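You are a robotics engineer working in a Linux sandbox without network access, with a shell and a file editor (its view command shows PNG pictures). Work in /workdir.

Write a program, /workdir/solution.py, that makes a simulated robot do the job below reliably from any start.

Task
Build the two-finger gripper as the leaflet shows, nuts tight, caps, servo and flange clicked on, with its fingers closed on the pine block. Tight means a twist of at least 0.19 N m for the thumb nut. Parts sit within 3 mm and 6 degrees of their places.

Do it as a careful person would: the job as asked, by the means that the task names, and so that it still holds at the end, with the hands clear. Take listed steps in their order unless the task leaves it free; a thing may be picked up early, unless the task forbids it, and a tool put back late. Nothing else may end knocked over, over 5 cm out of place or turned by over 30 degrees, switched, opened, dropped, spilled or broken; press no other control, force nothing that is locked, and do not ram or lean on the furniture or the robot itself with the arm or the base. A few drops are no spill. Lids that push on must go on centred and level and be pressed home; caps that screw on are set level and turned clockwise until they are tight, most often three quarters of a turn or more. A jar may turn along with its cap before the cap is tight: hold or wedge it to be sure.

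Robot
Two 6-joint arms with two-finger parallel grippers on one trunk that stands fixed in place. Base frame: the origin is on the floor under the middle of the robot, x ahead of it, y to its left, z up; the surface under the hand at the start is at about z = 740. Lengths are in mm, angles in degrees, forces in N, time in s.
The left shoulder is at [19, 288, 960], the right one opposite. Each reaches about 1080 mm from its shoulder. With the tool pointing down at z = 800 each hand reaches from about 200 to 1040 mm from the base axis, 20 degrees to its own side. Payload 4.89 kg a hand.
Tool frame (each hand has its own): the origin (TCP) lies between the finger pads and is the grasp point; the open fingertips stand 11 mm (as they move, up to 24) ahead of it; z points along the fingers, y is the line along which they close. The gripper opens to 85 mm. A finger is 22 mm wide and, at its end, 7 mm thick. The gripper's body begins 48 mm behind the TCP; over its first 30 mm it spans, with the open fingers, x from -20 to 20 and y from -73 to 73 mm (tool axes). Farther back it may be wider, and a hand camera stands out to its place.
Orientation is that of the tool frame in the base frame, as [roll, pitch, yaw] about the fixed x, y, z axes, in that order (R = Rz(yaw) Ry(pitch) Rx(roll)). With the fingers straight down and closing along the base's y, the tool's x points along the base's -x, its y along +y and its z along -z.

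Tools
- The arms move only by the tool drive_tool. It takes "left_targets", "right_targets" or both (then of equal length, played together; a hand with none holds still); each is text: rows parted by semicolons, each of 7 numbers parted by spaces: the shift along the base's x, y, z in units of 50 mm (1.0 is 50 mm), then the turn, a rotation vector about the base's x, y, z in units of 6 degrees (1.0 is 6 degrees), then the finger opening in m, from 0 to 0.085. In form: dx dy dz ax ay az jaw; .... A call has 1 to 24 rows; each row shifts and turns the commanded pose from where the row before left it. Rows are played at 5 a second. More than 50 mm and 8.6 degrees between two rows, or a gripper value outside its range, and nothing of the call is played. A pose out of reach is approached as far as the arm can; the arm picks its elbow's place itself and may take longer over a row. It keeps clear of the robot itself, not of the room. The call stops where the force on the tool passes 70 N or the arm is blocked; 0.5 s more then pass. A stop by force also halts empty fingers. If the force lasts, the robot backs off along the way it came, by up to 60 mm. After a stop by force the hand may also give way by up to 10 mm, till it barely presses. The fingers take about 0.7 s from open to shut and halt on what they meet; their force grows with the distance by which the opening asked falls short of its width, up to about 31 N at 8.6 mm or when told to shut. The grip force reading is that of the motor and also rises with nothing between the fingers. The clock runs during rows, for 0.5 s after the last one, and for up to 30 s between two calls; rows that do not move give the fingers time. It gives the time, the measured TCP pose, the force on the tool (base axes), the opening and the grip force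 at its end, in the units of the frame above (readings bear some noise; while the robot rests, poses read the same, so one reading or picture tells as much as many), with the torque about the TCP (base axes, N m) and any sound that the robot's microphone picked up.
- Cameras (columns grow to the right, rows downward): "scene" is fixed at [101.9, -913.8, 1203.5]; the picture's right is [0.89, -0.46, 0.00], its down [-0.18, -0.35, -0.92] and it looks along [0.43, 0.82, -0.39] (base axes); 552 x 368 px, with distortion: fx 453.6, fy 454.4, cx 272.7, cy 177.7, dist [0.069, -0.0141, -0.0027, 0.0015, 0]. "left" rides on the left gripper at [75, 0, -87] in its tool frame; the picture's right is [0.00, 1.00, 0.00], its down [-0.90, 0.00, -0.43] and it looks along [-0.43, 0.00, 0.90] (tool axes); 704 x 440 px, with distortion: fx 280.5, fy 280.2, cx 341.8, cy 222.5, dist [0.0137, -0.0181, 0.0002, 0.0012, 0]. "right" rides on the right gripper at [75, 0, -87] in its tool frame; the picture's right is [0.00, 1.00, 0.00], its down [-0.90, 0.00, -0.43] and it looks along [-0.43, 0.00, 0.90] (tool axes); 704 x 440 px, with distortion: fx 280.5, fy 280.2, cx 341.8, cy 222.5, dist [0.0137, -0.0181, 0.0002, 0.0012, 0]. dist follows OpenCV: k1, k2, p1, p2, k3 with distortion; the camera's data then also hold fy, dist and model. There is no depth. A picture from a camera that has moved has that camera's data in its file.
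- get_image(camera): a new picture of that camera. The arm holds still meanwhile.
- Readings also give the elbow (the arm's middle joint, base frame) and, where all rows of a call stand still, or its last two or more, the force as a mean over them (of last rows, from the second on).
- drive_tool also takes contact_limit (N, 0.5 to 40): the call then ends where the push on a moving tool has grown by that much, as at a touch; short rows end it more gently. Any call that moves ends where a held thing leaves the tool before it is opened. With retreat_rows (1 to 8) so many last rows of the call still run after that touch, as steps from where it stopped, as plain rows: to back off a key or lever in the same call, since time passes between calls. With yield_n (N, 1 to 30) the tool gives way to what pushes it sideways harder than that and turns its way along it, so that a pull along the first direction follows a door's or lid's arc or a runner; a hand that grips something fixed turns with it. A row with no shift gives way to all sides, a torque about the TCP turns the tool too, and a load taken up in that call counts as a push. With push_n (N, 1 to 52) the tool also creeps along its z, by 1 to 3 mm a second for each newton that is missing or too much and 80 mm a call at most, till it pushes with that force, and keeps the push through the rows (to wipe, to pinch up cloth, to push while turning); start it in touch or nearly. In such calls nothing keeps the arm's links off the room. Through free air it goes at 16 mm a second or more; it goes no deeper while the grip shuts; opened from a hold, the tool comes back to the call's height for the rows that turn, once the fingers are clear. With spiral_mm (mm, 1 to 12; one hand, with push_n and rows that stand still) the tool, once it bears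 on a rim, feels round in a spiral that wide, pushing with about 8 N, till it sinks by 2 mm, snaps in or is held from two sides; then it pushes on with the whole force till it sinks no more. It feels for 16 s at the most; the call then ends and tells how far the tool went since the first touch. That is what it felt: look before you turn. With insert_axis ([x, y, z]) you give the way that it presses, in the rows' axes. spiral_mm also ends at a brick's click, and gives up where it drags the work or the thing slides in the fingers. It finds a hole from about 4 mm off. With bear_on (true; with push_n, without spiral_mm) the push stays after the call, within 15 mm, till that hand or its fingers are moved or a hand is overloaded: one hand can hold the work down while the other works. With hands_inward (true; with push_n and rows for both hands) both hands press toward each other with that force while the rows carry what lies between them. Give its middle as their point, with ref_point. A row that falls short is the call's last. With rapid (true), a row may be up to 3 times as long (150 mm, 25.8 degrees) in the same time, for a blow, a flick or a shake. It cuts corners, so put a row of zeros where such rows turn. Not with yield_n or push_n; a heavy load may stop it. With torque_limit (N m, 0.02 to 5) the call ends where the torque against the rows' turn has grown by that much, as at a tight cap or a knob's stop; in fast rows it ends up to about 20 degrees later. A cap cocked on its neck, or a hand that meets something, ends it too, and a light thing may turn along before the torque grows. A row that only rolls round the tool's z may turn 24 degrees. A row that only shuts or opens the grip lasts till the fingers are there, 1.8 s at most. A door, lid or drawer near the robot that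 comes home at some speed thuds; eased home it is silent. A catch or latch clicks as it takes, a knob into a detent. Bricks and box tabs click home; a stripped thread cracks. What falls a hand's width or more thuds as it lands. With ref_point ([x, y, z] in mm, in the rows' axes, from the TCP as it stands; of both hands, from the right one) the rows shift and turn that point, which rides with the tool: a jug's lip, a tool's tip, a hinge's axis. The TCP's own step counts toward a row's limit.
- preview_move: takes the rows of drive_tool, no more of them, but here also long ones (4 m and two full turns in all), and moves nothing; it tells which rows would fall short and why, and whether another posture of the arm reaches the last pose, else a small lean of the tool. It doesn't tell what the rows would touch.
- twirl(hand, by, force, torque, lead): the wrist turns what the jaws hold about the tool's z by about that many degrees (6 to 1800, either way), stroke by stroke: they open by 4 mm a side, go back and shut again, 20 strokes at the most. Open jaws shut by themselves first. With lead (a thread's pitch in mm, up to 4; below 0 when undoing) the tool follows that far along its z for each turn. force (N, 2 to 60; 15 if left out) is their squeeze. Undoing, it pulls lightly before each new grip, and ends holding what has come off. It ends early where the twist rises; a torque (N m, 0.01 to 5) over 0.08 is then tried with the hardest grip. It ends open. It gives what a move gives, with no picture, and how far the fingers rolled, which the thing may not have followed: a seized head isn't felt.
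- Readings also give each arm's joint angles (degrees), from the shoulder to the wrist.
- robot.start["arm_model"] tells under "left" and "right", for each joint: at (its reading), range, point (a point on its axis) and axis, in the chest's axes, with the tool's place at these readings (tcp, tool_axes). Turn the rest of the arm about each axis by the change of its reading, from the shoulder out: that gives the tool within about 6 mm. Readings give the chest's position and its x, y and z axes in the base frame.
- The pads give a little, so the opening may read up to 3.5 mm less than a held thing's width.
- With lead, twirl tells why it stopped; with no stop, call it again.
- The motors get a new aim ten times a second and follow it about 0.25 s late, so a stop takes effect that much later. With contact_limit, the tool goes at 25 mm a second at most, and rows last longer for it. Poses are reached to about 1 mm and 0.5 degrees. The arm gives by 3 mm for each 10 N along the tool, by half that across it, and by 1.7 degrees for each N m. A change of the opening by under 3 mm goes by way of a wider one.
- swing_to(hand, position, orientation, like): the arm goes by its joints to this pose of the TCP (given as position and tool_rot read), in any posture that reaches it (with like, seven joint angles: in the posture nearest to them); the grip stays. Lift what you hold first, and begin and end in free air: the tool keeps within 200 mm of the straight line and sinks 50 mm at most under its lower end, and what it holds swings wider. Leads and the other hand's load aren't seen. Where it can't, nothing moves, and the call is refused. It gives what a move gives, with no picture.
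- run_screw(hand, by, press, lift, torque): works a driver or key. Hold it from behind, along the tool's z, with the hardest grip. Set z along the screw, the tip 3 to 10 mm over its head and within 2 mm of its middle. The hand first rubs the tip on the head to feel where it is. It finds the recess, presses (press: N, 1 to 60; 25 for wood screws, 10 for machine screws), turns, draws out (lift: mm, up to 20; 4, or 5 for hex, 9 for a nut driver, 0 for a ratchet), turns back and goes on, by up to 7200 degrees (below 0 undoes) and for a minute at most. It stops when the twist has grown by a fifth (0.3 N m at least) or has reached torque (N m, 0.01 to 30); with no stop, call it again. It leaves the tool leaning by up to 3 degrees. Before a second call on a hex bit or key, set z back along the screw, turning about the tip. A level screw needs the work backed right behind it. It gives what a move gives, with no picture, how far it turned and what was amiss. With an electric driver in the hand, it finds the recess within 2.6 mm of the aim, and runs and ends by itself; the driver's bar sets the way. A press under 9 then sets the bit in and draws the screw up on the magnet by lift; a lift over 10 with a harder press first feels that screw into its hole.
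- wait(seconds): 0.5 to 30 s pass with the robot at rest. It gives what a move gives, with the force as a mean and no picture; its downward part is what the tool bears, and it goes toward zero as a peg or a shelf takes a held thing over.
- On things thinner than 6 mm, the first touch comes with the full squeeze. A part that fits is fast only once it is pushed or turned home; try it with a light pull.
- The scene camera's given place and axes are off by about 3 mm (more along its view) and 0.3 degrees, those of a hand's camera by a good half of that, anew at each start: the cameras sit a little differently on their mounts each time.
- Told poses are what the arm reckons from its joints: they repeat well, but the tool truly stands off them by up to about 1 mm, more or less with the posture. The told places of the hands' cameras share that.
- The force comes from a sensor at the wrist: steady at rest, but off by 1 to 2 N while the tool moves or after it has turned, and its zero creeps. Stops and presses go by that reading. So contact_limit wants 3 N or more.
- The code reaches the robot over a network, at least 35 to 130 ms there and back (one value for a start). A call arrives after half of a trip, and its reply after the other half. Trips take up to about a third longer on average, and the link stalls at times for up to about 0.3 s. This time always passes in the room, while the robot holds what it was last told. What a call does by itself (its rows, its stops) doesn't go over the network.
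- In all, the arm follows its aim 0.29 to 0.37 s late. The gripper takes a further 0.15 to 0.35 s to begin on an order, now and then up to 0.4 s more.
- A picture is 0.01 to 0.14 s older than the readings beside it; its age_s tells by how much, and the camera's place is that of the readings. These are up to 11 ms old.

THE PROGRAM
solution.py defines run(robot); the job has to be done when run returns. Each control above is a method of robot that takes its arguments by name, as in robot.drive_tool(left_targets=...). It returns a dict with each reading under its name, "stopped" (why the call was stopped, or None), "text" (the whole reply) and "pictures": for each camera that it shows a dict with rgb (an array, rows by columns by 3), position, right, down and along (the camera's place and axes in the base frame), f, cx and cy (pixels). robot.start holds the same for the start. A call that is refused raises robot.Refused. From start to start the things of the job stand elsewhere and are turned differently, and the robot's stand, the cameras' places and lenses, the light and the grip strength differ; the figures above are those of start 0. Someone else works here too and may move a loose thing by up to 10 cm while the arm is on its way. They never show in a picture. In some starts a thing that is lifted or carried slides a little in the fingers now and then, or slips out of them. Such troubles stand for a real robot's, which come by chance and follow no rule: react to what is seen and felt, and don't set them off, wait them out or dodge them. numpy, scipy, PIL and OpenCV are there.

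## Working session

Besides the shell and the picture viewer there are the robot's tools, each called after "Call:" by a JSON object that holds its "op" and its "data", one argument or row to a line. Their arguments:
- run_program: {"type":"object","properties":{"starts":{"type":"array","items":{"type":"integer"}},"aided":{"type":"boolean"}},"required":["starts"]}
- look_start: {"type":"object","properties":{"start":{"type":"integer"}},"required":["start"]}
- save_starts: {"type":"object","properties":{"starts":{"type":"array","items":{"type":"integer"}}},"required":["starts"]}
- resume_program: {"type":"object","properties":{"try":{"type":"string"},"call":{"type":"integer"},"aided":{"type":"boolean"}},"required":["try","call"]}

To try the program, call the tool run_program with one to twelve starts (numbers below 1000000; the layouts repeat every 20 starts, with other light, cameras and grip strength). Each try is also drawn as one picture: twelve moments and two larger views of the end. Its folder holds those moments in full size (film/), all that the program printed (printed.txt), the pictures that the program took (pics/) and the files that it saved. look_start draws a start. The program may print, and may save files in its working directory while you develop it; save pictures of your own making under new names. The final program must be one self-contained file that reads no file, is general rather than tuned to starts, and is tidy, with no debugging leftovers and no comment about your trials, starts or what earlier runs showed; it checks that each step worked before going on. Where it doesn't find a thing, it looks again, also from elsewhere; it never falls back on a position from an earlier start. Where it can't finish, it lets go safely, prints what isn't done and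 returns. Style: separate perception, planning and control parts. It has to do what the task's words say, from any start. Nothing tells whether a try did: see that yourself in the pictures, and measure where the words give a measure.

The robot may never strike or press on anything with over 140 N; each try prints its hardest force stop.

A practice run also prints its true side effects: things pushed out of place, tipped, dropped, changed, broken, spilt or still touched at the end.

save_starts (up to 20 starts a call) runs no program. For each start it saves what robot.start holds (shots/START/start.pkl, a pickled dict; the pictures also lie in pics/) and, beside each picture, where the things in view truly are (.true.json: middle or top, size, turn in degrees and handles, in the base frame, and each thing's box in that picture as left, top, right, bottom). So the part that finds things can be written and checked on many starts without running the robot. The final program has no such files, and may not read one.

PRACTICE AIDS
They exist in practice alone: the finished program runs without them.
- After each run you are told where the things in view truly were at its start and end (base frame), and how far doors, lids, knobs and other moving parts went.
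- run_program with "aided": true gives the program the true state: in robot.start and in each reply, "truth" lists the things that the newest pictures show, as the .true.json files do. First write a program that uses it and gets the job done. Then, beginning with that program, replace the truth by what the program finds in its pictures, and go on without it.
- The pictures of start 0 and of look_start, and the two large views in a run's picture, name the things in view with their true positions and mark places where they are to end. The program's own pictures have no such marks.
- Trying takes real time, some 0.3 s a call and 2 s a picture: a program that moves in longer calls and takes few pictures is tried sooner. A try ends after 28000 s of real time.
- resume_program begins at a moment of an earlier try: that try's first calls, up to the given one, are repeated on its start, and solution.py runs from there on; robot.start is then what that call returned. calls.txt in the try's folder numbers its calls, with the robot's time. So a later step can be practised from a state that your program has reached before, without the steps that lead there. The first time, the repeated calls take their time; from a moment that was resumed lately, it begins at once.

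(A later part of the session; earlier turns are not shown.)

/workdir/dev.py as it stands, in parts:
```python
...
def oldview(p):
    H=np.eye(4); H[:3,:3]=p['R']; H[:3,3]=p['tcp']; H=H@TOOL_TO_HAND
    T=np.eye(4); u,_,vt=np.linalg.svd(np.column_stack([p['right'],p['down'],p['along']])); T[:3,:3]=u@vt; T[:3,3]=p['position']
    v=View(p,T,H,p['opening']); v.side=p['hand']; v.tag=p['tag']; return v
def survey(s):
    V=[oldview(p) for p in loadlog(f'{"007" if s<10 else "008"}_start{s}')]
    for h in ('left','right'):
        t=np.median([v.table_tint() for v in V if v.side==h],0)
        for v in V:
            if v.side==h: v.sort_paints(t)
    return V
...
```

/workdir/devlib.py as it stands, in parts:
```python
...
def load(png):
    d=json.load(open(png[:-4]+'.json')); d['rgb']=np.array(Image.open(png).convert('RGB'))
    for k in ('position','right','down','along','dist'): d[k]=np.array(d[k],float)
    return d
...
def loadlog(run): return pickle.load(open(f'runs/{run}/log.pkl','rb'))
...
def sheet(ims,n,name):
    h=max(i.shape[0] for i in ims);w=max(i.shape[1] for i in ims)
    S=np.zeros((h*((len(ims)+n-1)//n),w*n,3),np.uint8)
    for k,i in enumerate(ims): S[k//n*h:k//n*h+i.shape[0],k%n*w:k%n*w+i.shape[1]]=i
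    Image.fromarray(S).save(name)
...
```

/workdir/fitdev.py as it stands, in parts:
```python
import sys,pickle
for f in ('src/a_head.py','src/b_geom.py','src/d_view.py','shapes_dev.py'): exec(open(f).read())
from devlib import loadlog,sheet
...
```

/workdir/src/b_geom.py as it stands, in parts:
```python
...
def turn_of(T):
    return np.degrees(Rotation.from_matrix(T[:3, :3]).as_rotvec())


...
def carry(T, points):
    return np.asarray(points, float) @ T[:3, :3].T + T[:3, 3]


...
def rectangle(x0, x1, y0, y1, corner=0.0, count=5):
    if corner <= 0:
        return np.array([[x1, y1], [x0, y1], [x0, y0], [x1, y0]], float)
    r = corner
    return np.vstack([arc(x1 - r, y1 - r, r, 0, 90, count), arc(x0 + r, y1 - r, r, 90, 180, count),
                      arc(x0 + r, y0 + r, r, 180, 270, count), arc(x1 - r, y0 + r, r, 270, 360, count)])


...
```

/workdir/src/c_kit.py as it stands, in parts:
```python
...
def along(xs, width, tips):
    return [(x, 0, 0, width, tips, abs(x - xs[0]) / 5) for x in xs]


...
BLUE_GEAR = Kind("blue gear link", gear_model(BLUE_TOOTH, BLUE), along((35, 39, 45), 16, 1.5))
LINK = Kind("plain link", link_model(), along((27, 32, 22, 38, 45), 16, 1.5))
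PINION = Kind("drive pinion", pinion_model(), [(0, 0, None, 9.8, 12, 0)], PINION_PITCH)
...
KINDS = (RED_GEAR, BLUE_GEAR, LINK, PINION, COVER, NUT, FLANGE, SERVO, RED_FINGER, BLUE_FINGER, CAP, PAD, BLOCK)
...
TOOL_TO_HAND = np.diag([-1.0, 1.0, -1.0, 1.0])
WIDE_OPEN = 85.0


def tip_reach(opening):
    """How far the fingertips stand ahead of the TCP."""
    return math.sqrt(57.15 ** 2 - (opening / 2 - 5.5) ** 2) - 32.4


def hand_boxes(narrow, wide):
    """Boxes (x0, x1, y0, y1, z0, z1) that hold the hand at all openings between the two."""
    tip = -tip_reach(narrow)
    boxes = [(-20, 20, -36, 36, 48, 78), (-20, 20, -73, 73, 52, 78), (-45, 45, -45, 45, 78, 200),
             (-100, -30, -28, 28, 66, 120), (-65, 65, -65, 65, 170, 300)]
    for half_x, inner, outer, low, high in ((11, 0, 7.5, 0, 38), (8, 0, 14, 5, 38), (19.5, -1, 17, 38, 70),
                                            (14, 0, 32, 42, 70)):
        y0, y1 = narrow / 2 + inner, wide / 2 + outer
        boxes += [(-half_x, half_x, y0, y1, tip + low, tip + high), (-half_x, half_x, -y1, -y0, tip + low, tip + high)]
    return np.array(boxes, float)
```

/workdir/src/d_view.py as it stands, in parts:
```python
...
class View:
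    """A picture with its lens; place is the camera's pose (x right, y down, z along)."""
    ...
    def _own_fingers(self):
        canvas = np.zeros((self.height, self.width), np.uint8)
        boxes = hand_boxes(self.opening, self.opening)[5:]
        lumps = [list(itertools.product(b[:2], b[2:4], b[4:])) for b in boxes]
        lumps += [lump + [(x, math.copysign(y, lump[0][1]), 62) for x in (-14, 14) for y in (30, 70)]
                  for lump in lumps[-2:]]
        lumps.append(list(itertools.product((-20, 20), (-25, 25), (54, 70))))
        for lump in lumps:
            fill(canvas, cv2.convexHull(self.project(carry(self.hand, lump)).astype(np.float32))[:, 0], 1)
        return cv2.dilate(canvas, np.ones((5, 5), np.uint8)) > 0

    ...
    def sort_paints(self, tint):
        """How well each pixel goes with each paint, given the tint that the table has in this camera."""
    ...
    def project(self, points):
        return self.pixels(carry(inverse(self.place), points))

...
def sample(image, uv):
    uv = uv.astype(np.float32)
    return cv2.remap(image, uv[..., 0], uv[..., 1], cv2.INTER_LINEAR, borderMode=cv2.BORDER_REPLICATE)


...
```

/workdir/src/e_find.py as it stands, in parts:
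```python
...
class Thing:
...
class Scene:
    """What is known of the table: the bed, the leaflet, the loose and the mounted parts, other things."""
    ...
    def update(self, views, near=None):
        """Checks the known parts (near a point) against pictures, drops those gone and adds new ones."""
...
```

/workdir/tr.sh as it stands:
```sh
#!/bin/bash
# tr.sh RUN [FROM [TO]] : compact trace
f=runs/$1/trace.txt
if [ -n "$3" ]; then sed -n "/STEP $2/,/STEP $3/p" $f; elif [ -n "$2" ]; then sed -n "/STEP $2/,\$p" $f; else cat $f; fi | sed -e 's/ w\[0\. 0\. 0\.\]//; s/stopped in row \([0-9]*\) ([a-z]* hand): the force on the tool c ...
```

View /workdir/tmp/leaf2.png

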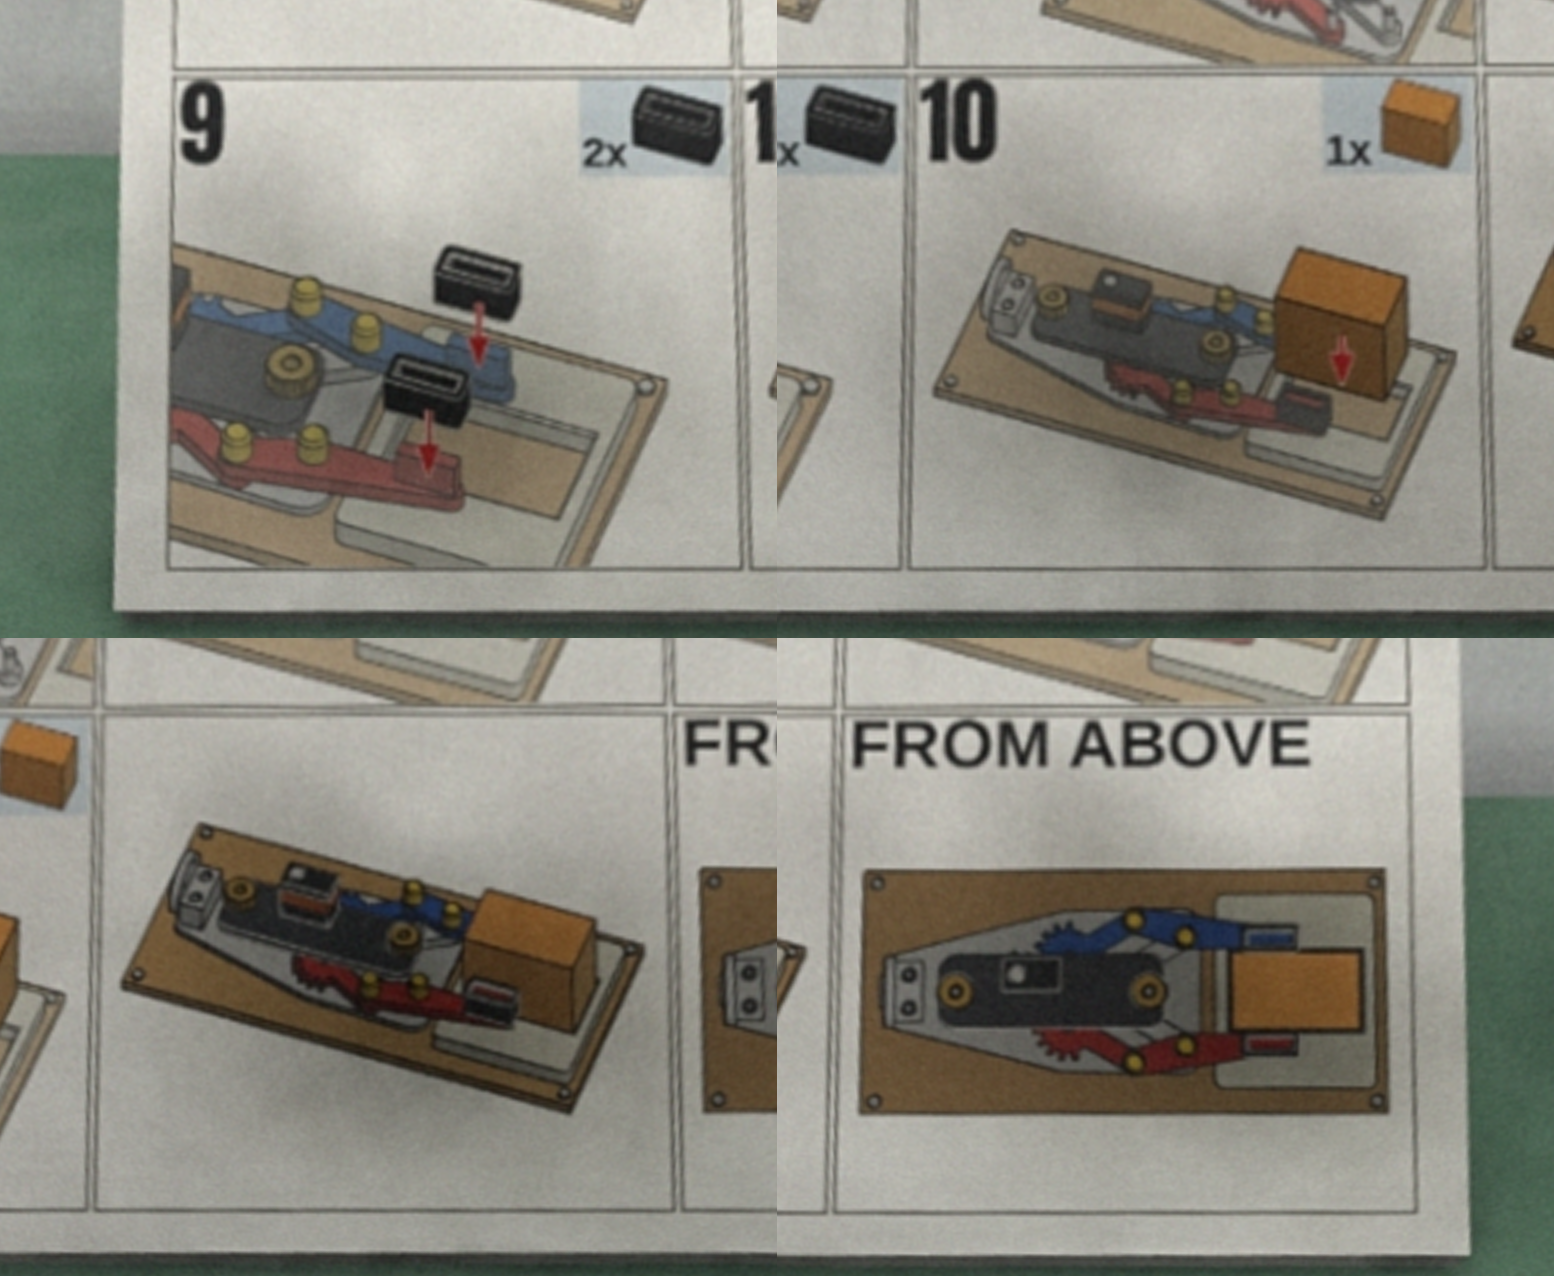

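```bash
cd /workdir; cat > t12.py <<'E'
from dev import *
L=loadlog('005_start0')
print([(p['tag'],p['hand'],round(p.get('opening',0))) for p in L])
E
python t12.py; ./tr.sh 012_start4 "red plain link" | grep -v "^ *[0-9]* t.* n1 " | head -30;  ./tr.sh 012_start3 "red plain link" "blue plain" | grep -E "pick|cl'|mounted"
```

```text
[('open', 'left', 85), ('open', 'left', 70), ('open', 'left', 55), ('open', 'left', 40), ('open', 'left', 25), ('open', 'left', 15), ('open', 'left', 5), ('open', 'left', 0), ('side', 'right', 85), ('side', 'right', 85), ('side', 'right', 85), ('side', 'right', 85), ('side', 'right', 85), ('side', 'right', 85), ('side', 'right', 85), ('side', 'right', 85)]
STEP red plain link call 113 real 318 cpu 16
 pick left [580.1 241.23 753.27] yaw 91 cost 78.8 gap 6 pinch [27. 0. 1.5] 0
 114 t205.2 l n24 d[-56.92 299.21 -14.94] w[ 0.22 -0.64 127.71] j85.0 -> [585.9 212.5 820.1] y80.1 F [-0.1, -2.3, 0.8] o 84.8 0.0 
 115 t206.8 l n4 d[-5.17 27.2 -1.36] w[ 0.08 -0. 11.61] j85.0 -> [580.7 239.6 819.5] y91.6 F [0.2, -2.4, 0.8] o 84.8 0.0 
 116 LOOK 24 ['look', 'approach']
 pick left [580.34 241.65 753.27] yaw 92 cost 76.5 gap 6 pinch [27. 0. 1.5] 0
 117 t210.3 l n5 d[ 0.24 0.42 -20. ] w[0. 0. 0.29] j28.0 -> [581.1 239.5 799.3] y92.1 F [-0.2, -1.7, 1.0] o 27.5 0.0 
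 settled [ -0.44 -0.4 -34.47] [-0.1 0.1 0.08]
 119 t213.3 l n7 d[ 0. 0. -34.47] j28.0 {'cl': 5.0} -> [580.3 241. 764.7] y91.6 F [-0.2, 0.4, -0.1] o 27.5 0.0 
 120 t215.0 l n3 d[0. 0. 0.] j4.0 -> [580.4 241. 764.6] y91.6 F [-0.5, 0.1, 0.4] o 16.0 27.8 
 121 t216.1 l n2 d[ 0. 0. 20.] j4.0 -> [579.9 241.4 784.8] y91.6 F [0.1, 0.4, -0.8] o 16.0 27.7 
 122 LOOK 25 ['look', 'fetch']
 held [-0.08 -0.06 0.09 0.01 -0.15 0.12] 0.44
 123 t221.9 l n24 d[ -11.52 -282.12 38.01] w[ -0.04 -0.02 -175.57] j4.0 -> [569.6 -40.9 823. ] y-83.8 F [-0.3, 2.9, -1.3] o 16.0 27.6 
 124 t224.2 l n8 d[ -3.14 -76.94 -10.57] w[ 0. 0.02 -47.88] j4.0 -> [ 566.1 -117.1 812.1] y-131.5 F [-0.5, 3.0, -1.2] o 16.0 27.0 
 125 t225.5 l n3 d[ 0. 0. -14.] j4.0 {'cl': 5.0} -> [ 566.3 -117.2 798.4] y-131.5 F [0.1, 0.2, -0.1] o 16.0 28.1 
 126 LOOK 26 ['look', 'line_up']
 held [ 0.22 0.01 0. 0.02 0.29 -0.06] 0.56
 bed [ 0.17 -0.07 0.05 0.05 0.04 0.04] 0.76
 goal [ 564.97 -116.89 780.85] -132.00 tilt 0.24
 settled [ -0.03 -0.29 -14.15] [ 0.04 0.08 -0. ]
 settled [ -0.03 -0.09 -11.95] [ 0.04 0.08 -0. ]
 131 t231.3 l n8 d[ 0. 0. -16.] j4.0 {'cl': 7} -> [ 564.9 -117. 787.7] y-132.0 F [-0.4, 0.0, -1.0] o 16.0 27.8 STOP r6 
 132 t234.4 l n12 d[ 0. 0. -11.85] j4.0 {'cl': 15} -> [ 564.7 -117.1 780.4] y-132.0 F [-1.9, 1.8, 9.1] o 16.0 27.9 
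 134 t237.7 l n3 d[ 0. 0. 43.5] j22.0 -> [ 564.7 -117.2 819.7] y-132.0 F [0.2, -0.3, -0.8] o 22.4 0.0 
 135 t240.2 l n5 d[ 0.37 0.21 11.85] w[-0.03 0.15 -0. ] j85.0 -> [ 565.6 -116.8 830.9] y-132.0 F [0.1, -0.3, -0.3] o 85.1 0.1 
TROUBLE 135 the left hand didn't get where it was sent
 pick left [276.95 234.26 752.57] yaw -96 cost 76.8 gap 6 pinch [27. 0. 1.5] 0
 pick left [276.82 234.16 752.57] yaw -96 cost 76.0 gap 6 pinch [27. 0. 1.5] 0
 106 t201.6 l n7 d[ 0. 0. -34.67] j28.0 {'cl': 5.0} -> [277.8 235.6 764.7] y-95.9 F [-0.7, -0.2, 0.1] o 27.5 0.2 
 111 t209.3 l n3 d[ 0. 0. -14.] j4.0 {'cl': 5.0} -> [467.5 -64.7 797.6] y-132.1 F [0.5, -0.2, 0.1] o 16.1 28.8 
 120 t217.0 l n1 d[ 0. 0. -1.47] j4.0 {'cl': 5.0} -> [464.7 -66. 793.5] y-132.2 F [0.4, -0.3, -0.2] o 16.1 28.6 
 127 t224.9 l n8 d[ 0. 0. -16.] j4.0 {'cl': 7} -> [465.3 -66.8 780.5] y-132.2 F [0.1, 0.4, 0.4] o 16.1 28.7 STOP r8 
 mounted red plain link [ 37.08 -12.02 16.3 ] -41.48 was [ 37.05 -12. 16.3 ] -41.97 0.58
```

```bash
cd /workdir; cat > t12.py <<'E'
from dev import *
L=loadlog('005_start0')
ims=[]
for p in L[8:]:
    ims.append(cv2.resize((255*(p['rgb'][...,:3]/255.)**.6).astype(np.uint8),(352,220)))
sheet(ims,4,'tmp/o.png')
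E
python t12.py; sed -n 1,200p runs/005_start0/solution.py | tail -n 32
```

```text
        print(tag,'t',st['time_s'],h,st[h+'_position'],st[h+'_tool_rot'],'F',st[h+'_ft_force'],'M',st[h+'_moment'],'open',st[h+'_opening'],st[h+'_gripper_force'],'stop',st['stopped'])
def run(robot):
    b=B(robot); h='left'
    b.move(h,[520,330,900],0); b.move(h,[520,330,830],0)
    for o in (85,70,55,40,25,15,5,0):
        b.rel(h,[0,0,0],jaw=o,hold=3); b.show(h,'open %d'%o); b.pic(h,'open')
    for o in (85,60,40,20,0):
        b.move(h,[520,330,772],0,jaw=o,hold=4)
        r=b.rel(h,[0,0,-25],step=1.5,contact_limit=3); b.show(h,'touch %d'%o)
        if o==85: print(r['text'])
        b.call('wait',seconds=0.5); b.show(h,'  wait')
        b.rel(h,[0,0,0.5]); b.show(h,'  up'); b.rel(h,[0,0,0.5]); b.show(h,'  up');b.rel(h,[0,0,0.5]); b.show(h,'  up')
        b.rel(h,[0,0,10]); print('  err',b.cmd[h][0]-b.pose(h)[0])
    rng=np.random.default_rng(0)
    for k in range(5):
        p=np.array([500,60,830.])+rng.uniform(-60,60,3)*[1,2,0]; y=rng.uniform(-90,90)
        b.move(h,p+[0,0,20],y); b.move(h,p,y); print('arrive',*b.err(h,p,y))
        for i in range(4):
            e=b.err(h,p,y); b.rel(h,e[0]*0.5,e[1]*0.5); print('  fix',*b.err(h,p,y))
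        for i in range(5):
            p=p-[0,0,3]; b.rel(h,[0,0,-3]); print('  down',*b.err(h,p,y))
    b.move(h,[500,60,900],0)
    R=Rot.from_euler('x',-65,degrees=True).as_matrix()
    g='right'
    b.move(g,[500,-300,1000],90)
    w=np.degrees(Rot.from_euler('x',50,degrees=True).as_rotvec())
    b.rel(g,[0,0,0],w); b.rel(g,np.array([500,-100,965])-b.cmd[g][0]); b.show(g)
    for y in (90,0):
        b.move(h,[500,60,900],y)
        for o in (85,55,25,0):
            b.rel(h,[0,0,0],jaw=o,hold=4); p=b.pic(g,'side'); p['other']=b.pose(h)+(b.st['left_opening'],)
    b.save()
```

View /workdir/tmp/o.png

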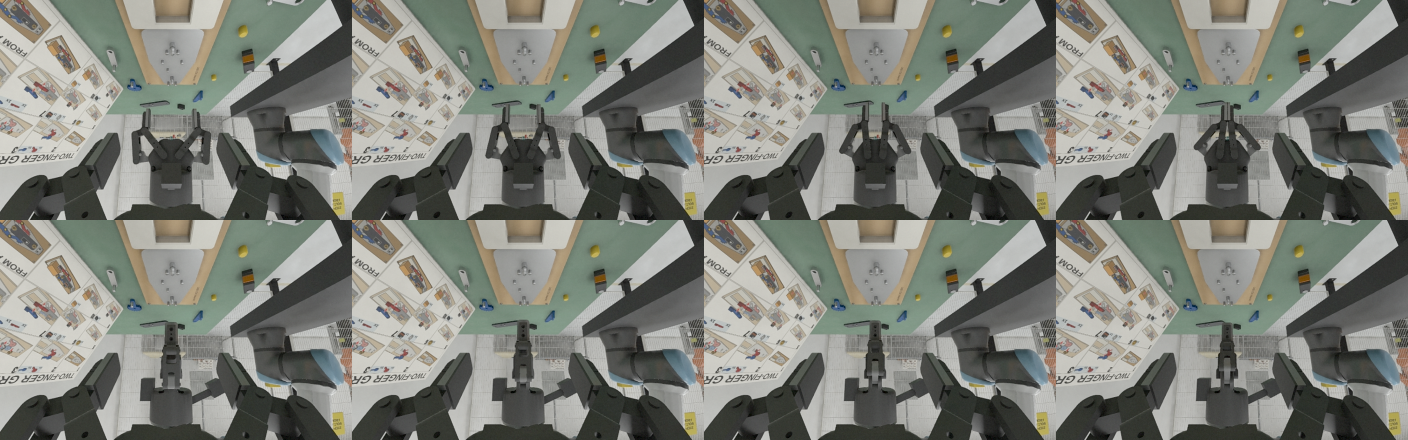

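```bash
cd /workdir; cat > t12.py <<'E'
from dev import *
L=loadlog('005_start0')
ims=[]
for k,ax in ((8,1),(10,1),(14,0)):
    p=L[k]; v=oldview(p); H=np.eye(4); H[:3,:3]=p['other'][1]; H[:3,3]=p['other'][0]; H=H@TOOL_TO_HAND
    s=3.5; a,z=np.meshgrid(np.arange(-115 if ax==0 else -80,80,1/s),np.arange(150,-35,-1/s))
    P=np.zeros(a.shape+(3,)); P[...,ax]=a; P[...,2]=z
    im=sample(v.rgb,v.project(carry(H,P))); im=(255*(im/255.)**.55).astype(np.uint8).copy()
    px=lambda a_,z_:(int((a_-a.min())*s),int((150-z_)*s))
    for b in hand_boxes(p['other'][2],p['other'][2]): cv2.rectangle(im,px(b[2*ax],b[4]),px(b[2*ax+1],b[5]),(255,0,0),1)
    for zz in range(-20,150,20): cv2.putText(im,str(zz),px(a.min(),zz),0,.4,(0,0,255))
    ims.append(im)
Image.fromarray(np.hstack(ims)).save('tmp/o.png')
E
python t12.py
```

```text
(no output)
```

View /workdir/tmp/o.png

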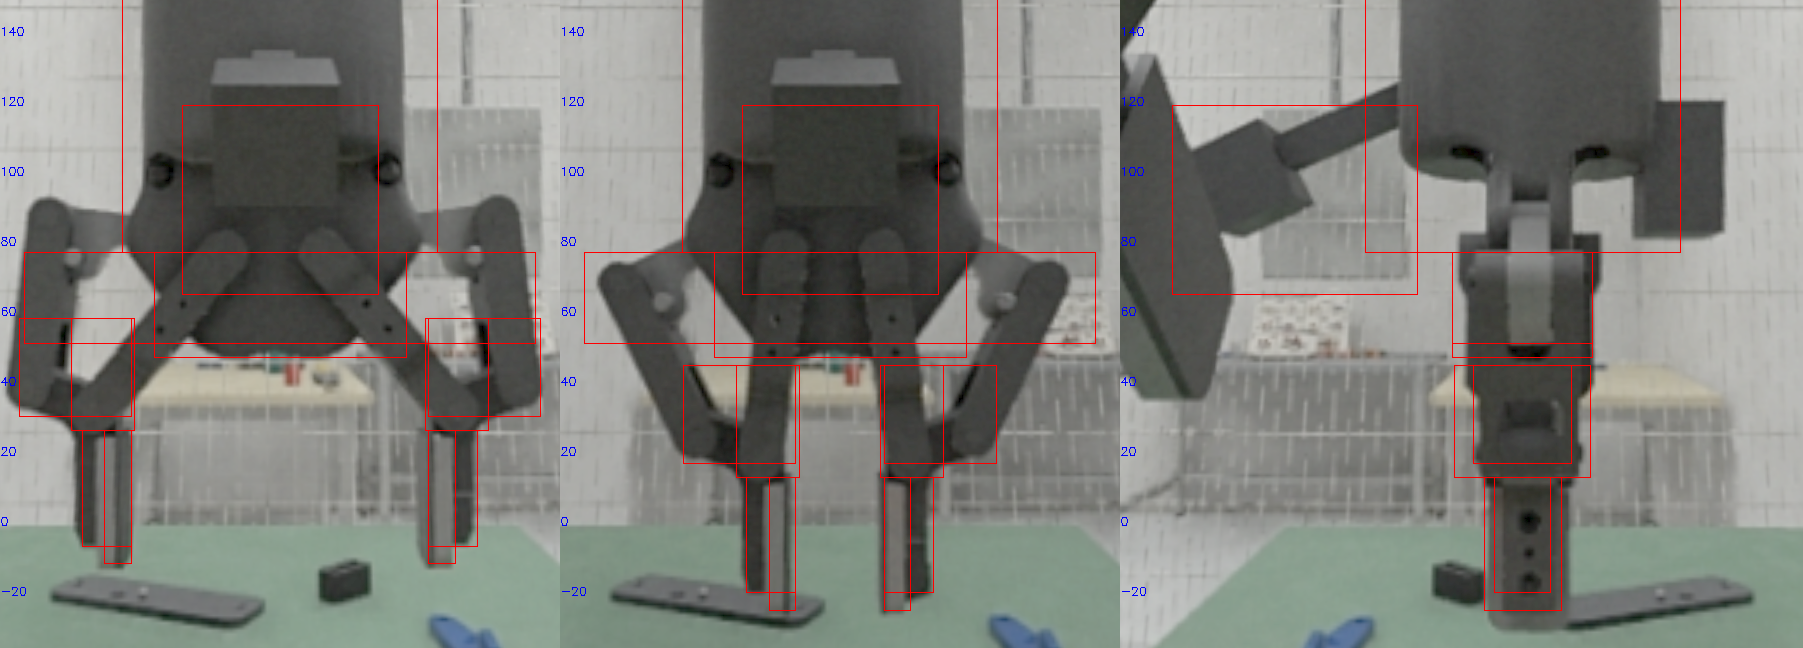

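```bash
cd /workdir; df -h . | tail -1; du -sh runs
python - <<'E'
s=open('src/c_kit.py').read()
a=s.index('def hand_boxes')
s=s[:a]+'''def paired(narrow, wide, sizes):
    """Boxes on both fingers, from (half width, inner, outer, low, high) reckoned from a pad's tip."""
    tip, boxes = -tip_reach(narrow), []
    for half_x, inner, outer, low, high in sizes:
        y0, y1 = narrow / 2 + inner, wide / 2 + outer
        boxes += [(-half_x, half_x, y0, y1, tip + low, tip + high), (-half_x, half_x, -y1, -y0, tip + low, tip + high)]
    return boxes


def hand_boxes(narrow, wide):
    """Boxes (x0, x1, y0, y1, z0, z1) that hold the hand at all openings between the two."""
    return np.array(HAND_BODY + paired(narrow, wide, FINGER_SIZES + FINGER_BACKS), float)
'''
s=s.replace('''WIDE_OPEN = 85.0
''','''WIDE_OPEN = 85.0
HAND_BODY = [(-20, 20, -36, 36, 48, 78), (-20, 20, -73, 73, 52, 92), (-45, 58, -45, 45, 78, 200),
             (-100, -30, -24, 24, 72, 120), (-65, 65, -65, 65, 170, 300)]
FINGER_SIZES = [(11, 0, 7.5, 0, 38), (8, 0, 14, 5, 38), (19.5, -1, 17, 38, 70), (14, 0, 32, 42, 70)]
FINGER_BACKS = [(9, 0, 18, 9, 42), (10, 0, 22.5, 18, 42), (11.5, 0, 27, 27, 42), (13, 0, 31, 35, 42)]
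''')
s=s.replace("along((27, 32, 22, 38, 45), 16, 1.5))","along((52, 55, 40, 28, 15), 16, 1.5))")
open('src/c_kit.py','w').write(s)
s=open('src/d_view.py').read()
s=s.replace("boxes = hand_boxes(self.opening, self.opening)[5:]","boxes = paired(self.opening, self.opening, FINGER_SIZES)")
open('src/d_view.py','w').write(s)
E
cat > t13.py <<'E'
from dev import *
# survey cache
import pickle
for s in range(20):
    S=Scene(survey(s),740.)
    pickle.dump({**S.__dict__,'loose':[(t.kind.name,t.pose) for t in S.loose]},open(f'tmp/scene{s}.pkl','wb'))
E
cat >> dev.py <<'E'
KIND={k.name:k for k in KINDS}
def _obj(cls,d):
    o=cls.__new__(cls); o.__dict__.update(d)
    if 'kind' in d: o.kind=KIND[d['kind']]
    return o
def cached(s):
    S=_obj(Scene,pickle.load(open(f'/workdir/tmp/scene{s}.pkl','rb'))); S.loose=[Thing(KIND[n],T) for n,T in S.loose]; return S
def load_scene(d):
    s=_obj(Scene,d); s.loose=[_obj(Thing,t) for t in s.loose]; s.mounted={n:_obj(Thing,t) for n,t in s.mounted.items()}
    return s
def runviews(run,want=None):
    f=open(f'/workdir/runs/{run}/views.pkl','rb'); out=[]
    while True:
        try: p=pickle.load(f)
        except EOFError: return out
        if want and not want(p): out.append(None); continue
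        p['rgb']=cv2.imdecode(np.frombuffer(p['png'],np.uint8),1)
        v=View(p,p['place'],p['hand'],p['opening']); v.meta=p; st=p['state']
        t=st['arms'][p['side']]['tint']
        if t is not None: v.sort_paints(t)
        v.scene=st['scene'] and load_scene(st['scene']); v.load=st['load']
        out.append(v)
def six(T): return np.append(T[:3,3],turn_of(T))
E
time python t13.py
```

```text
/dev/vda        252G  2.1G   80G   3% /
647M	runs
real	2m21.682s
user	2m20.334s
sys	0m1.494s
```

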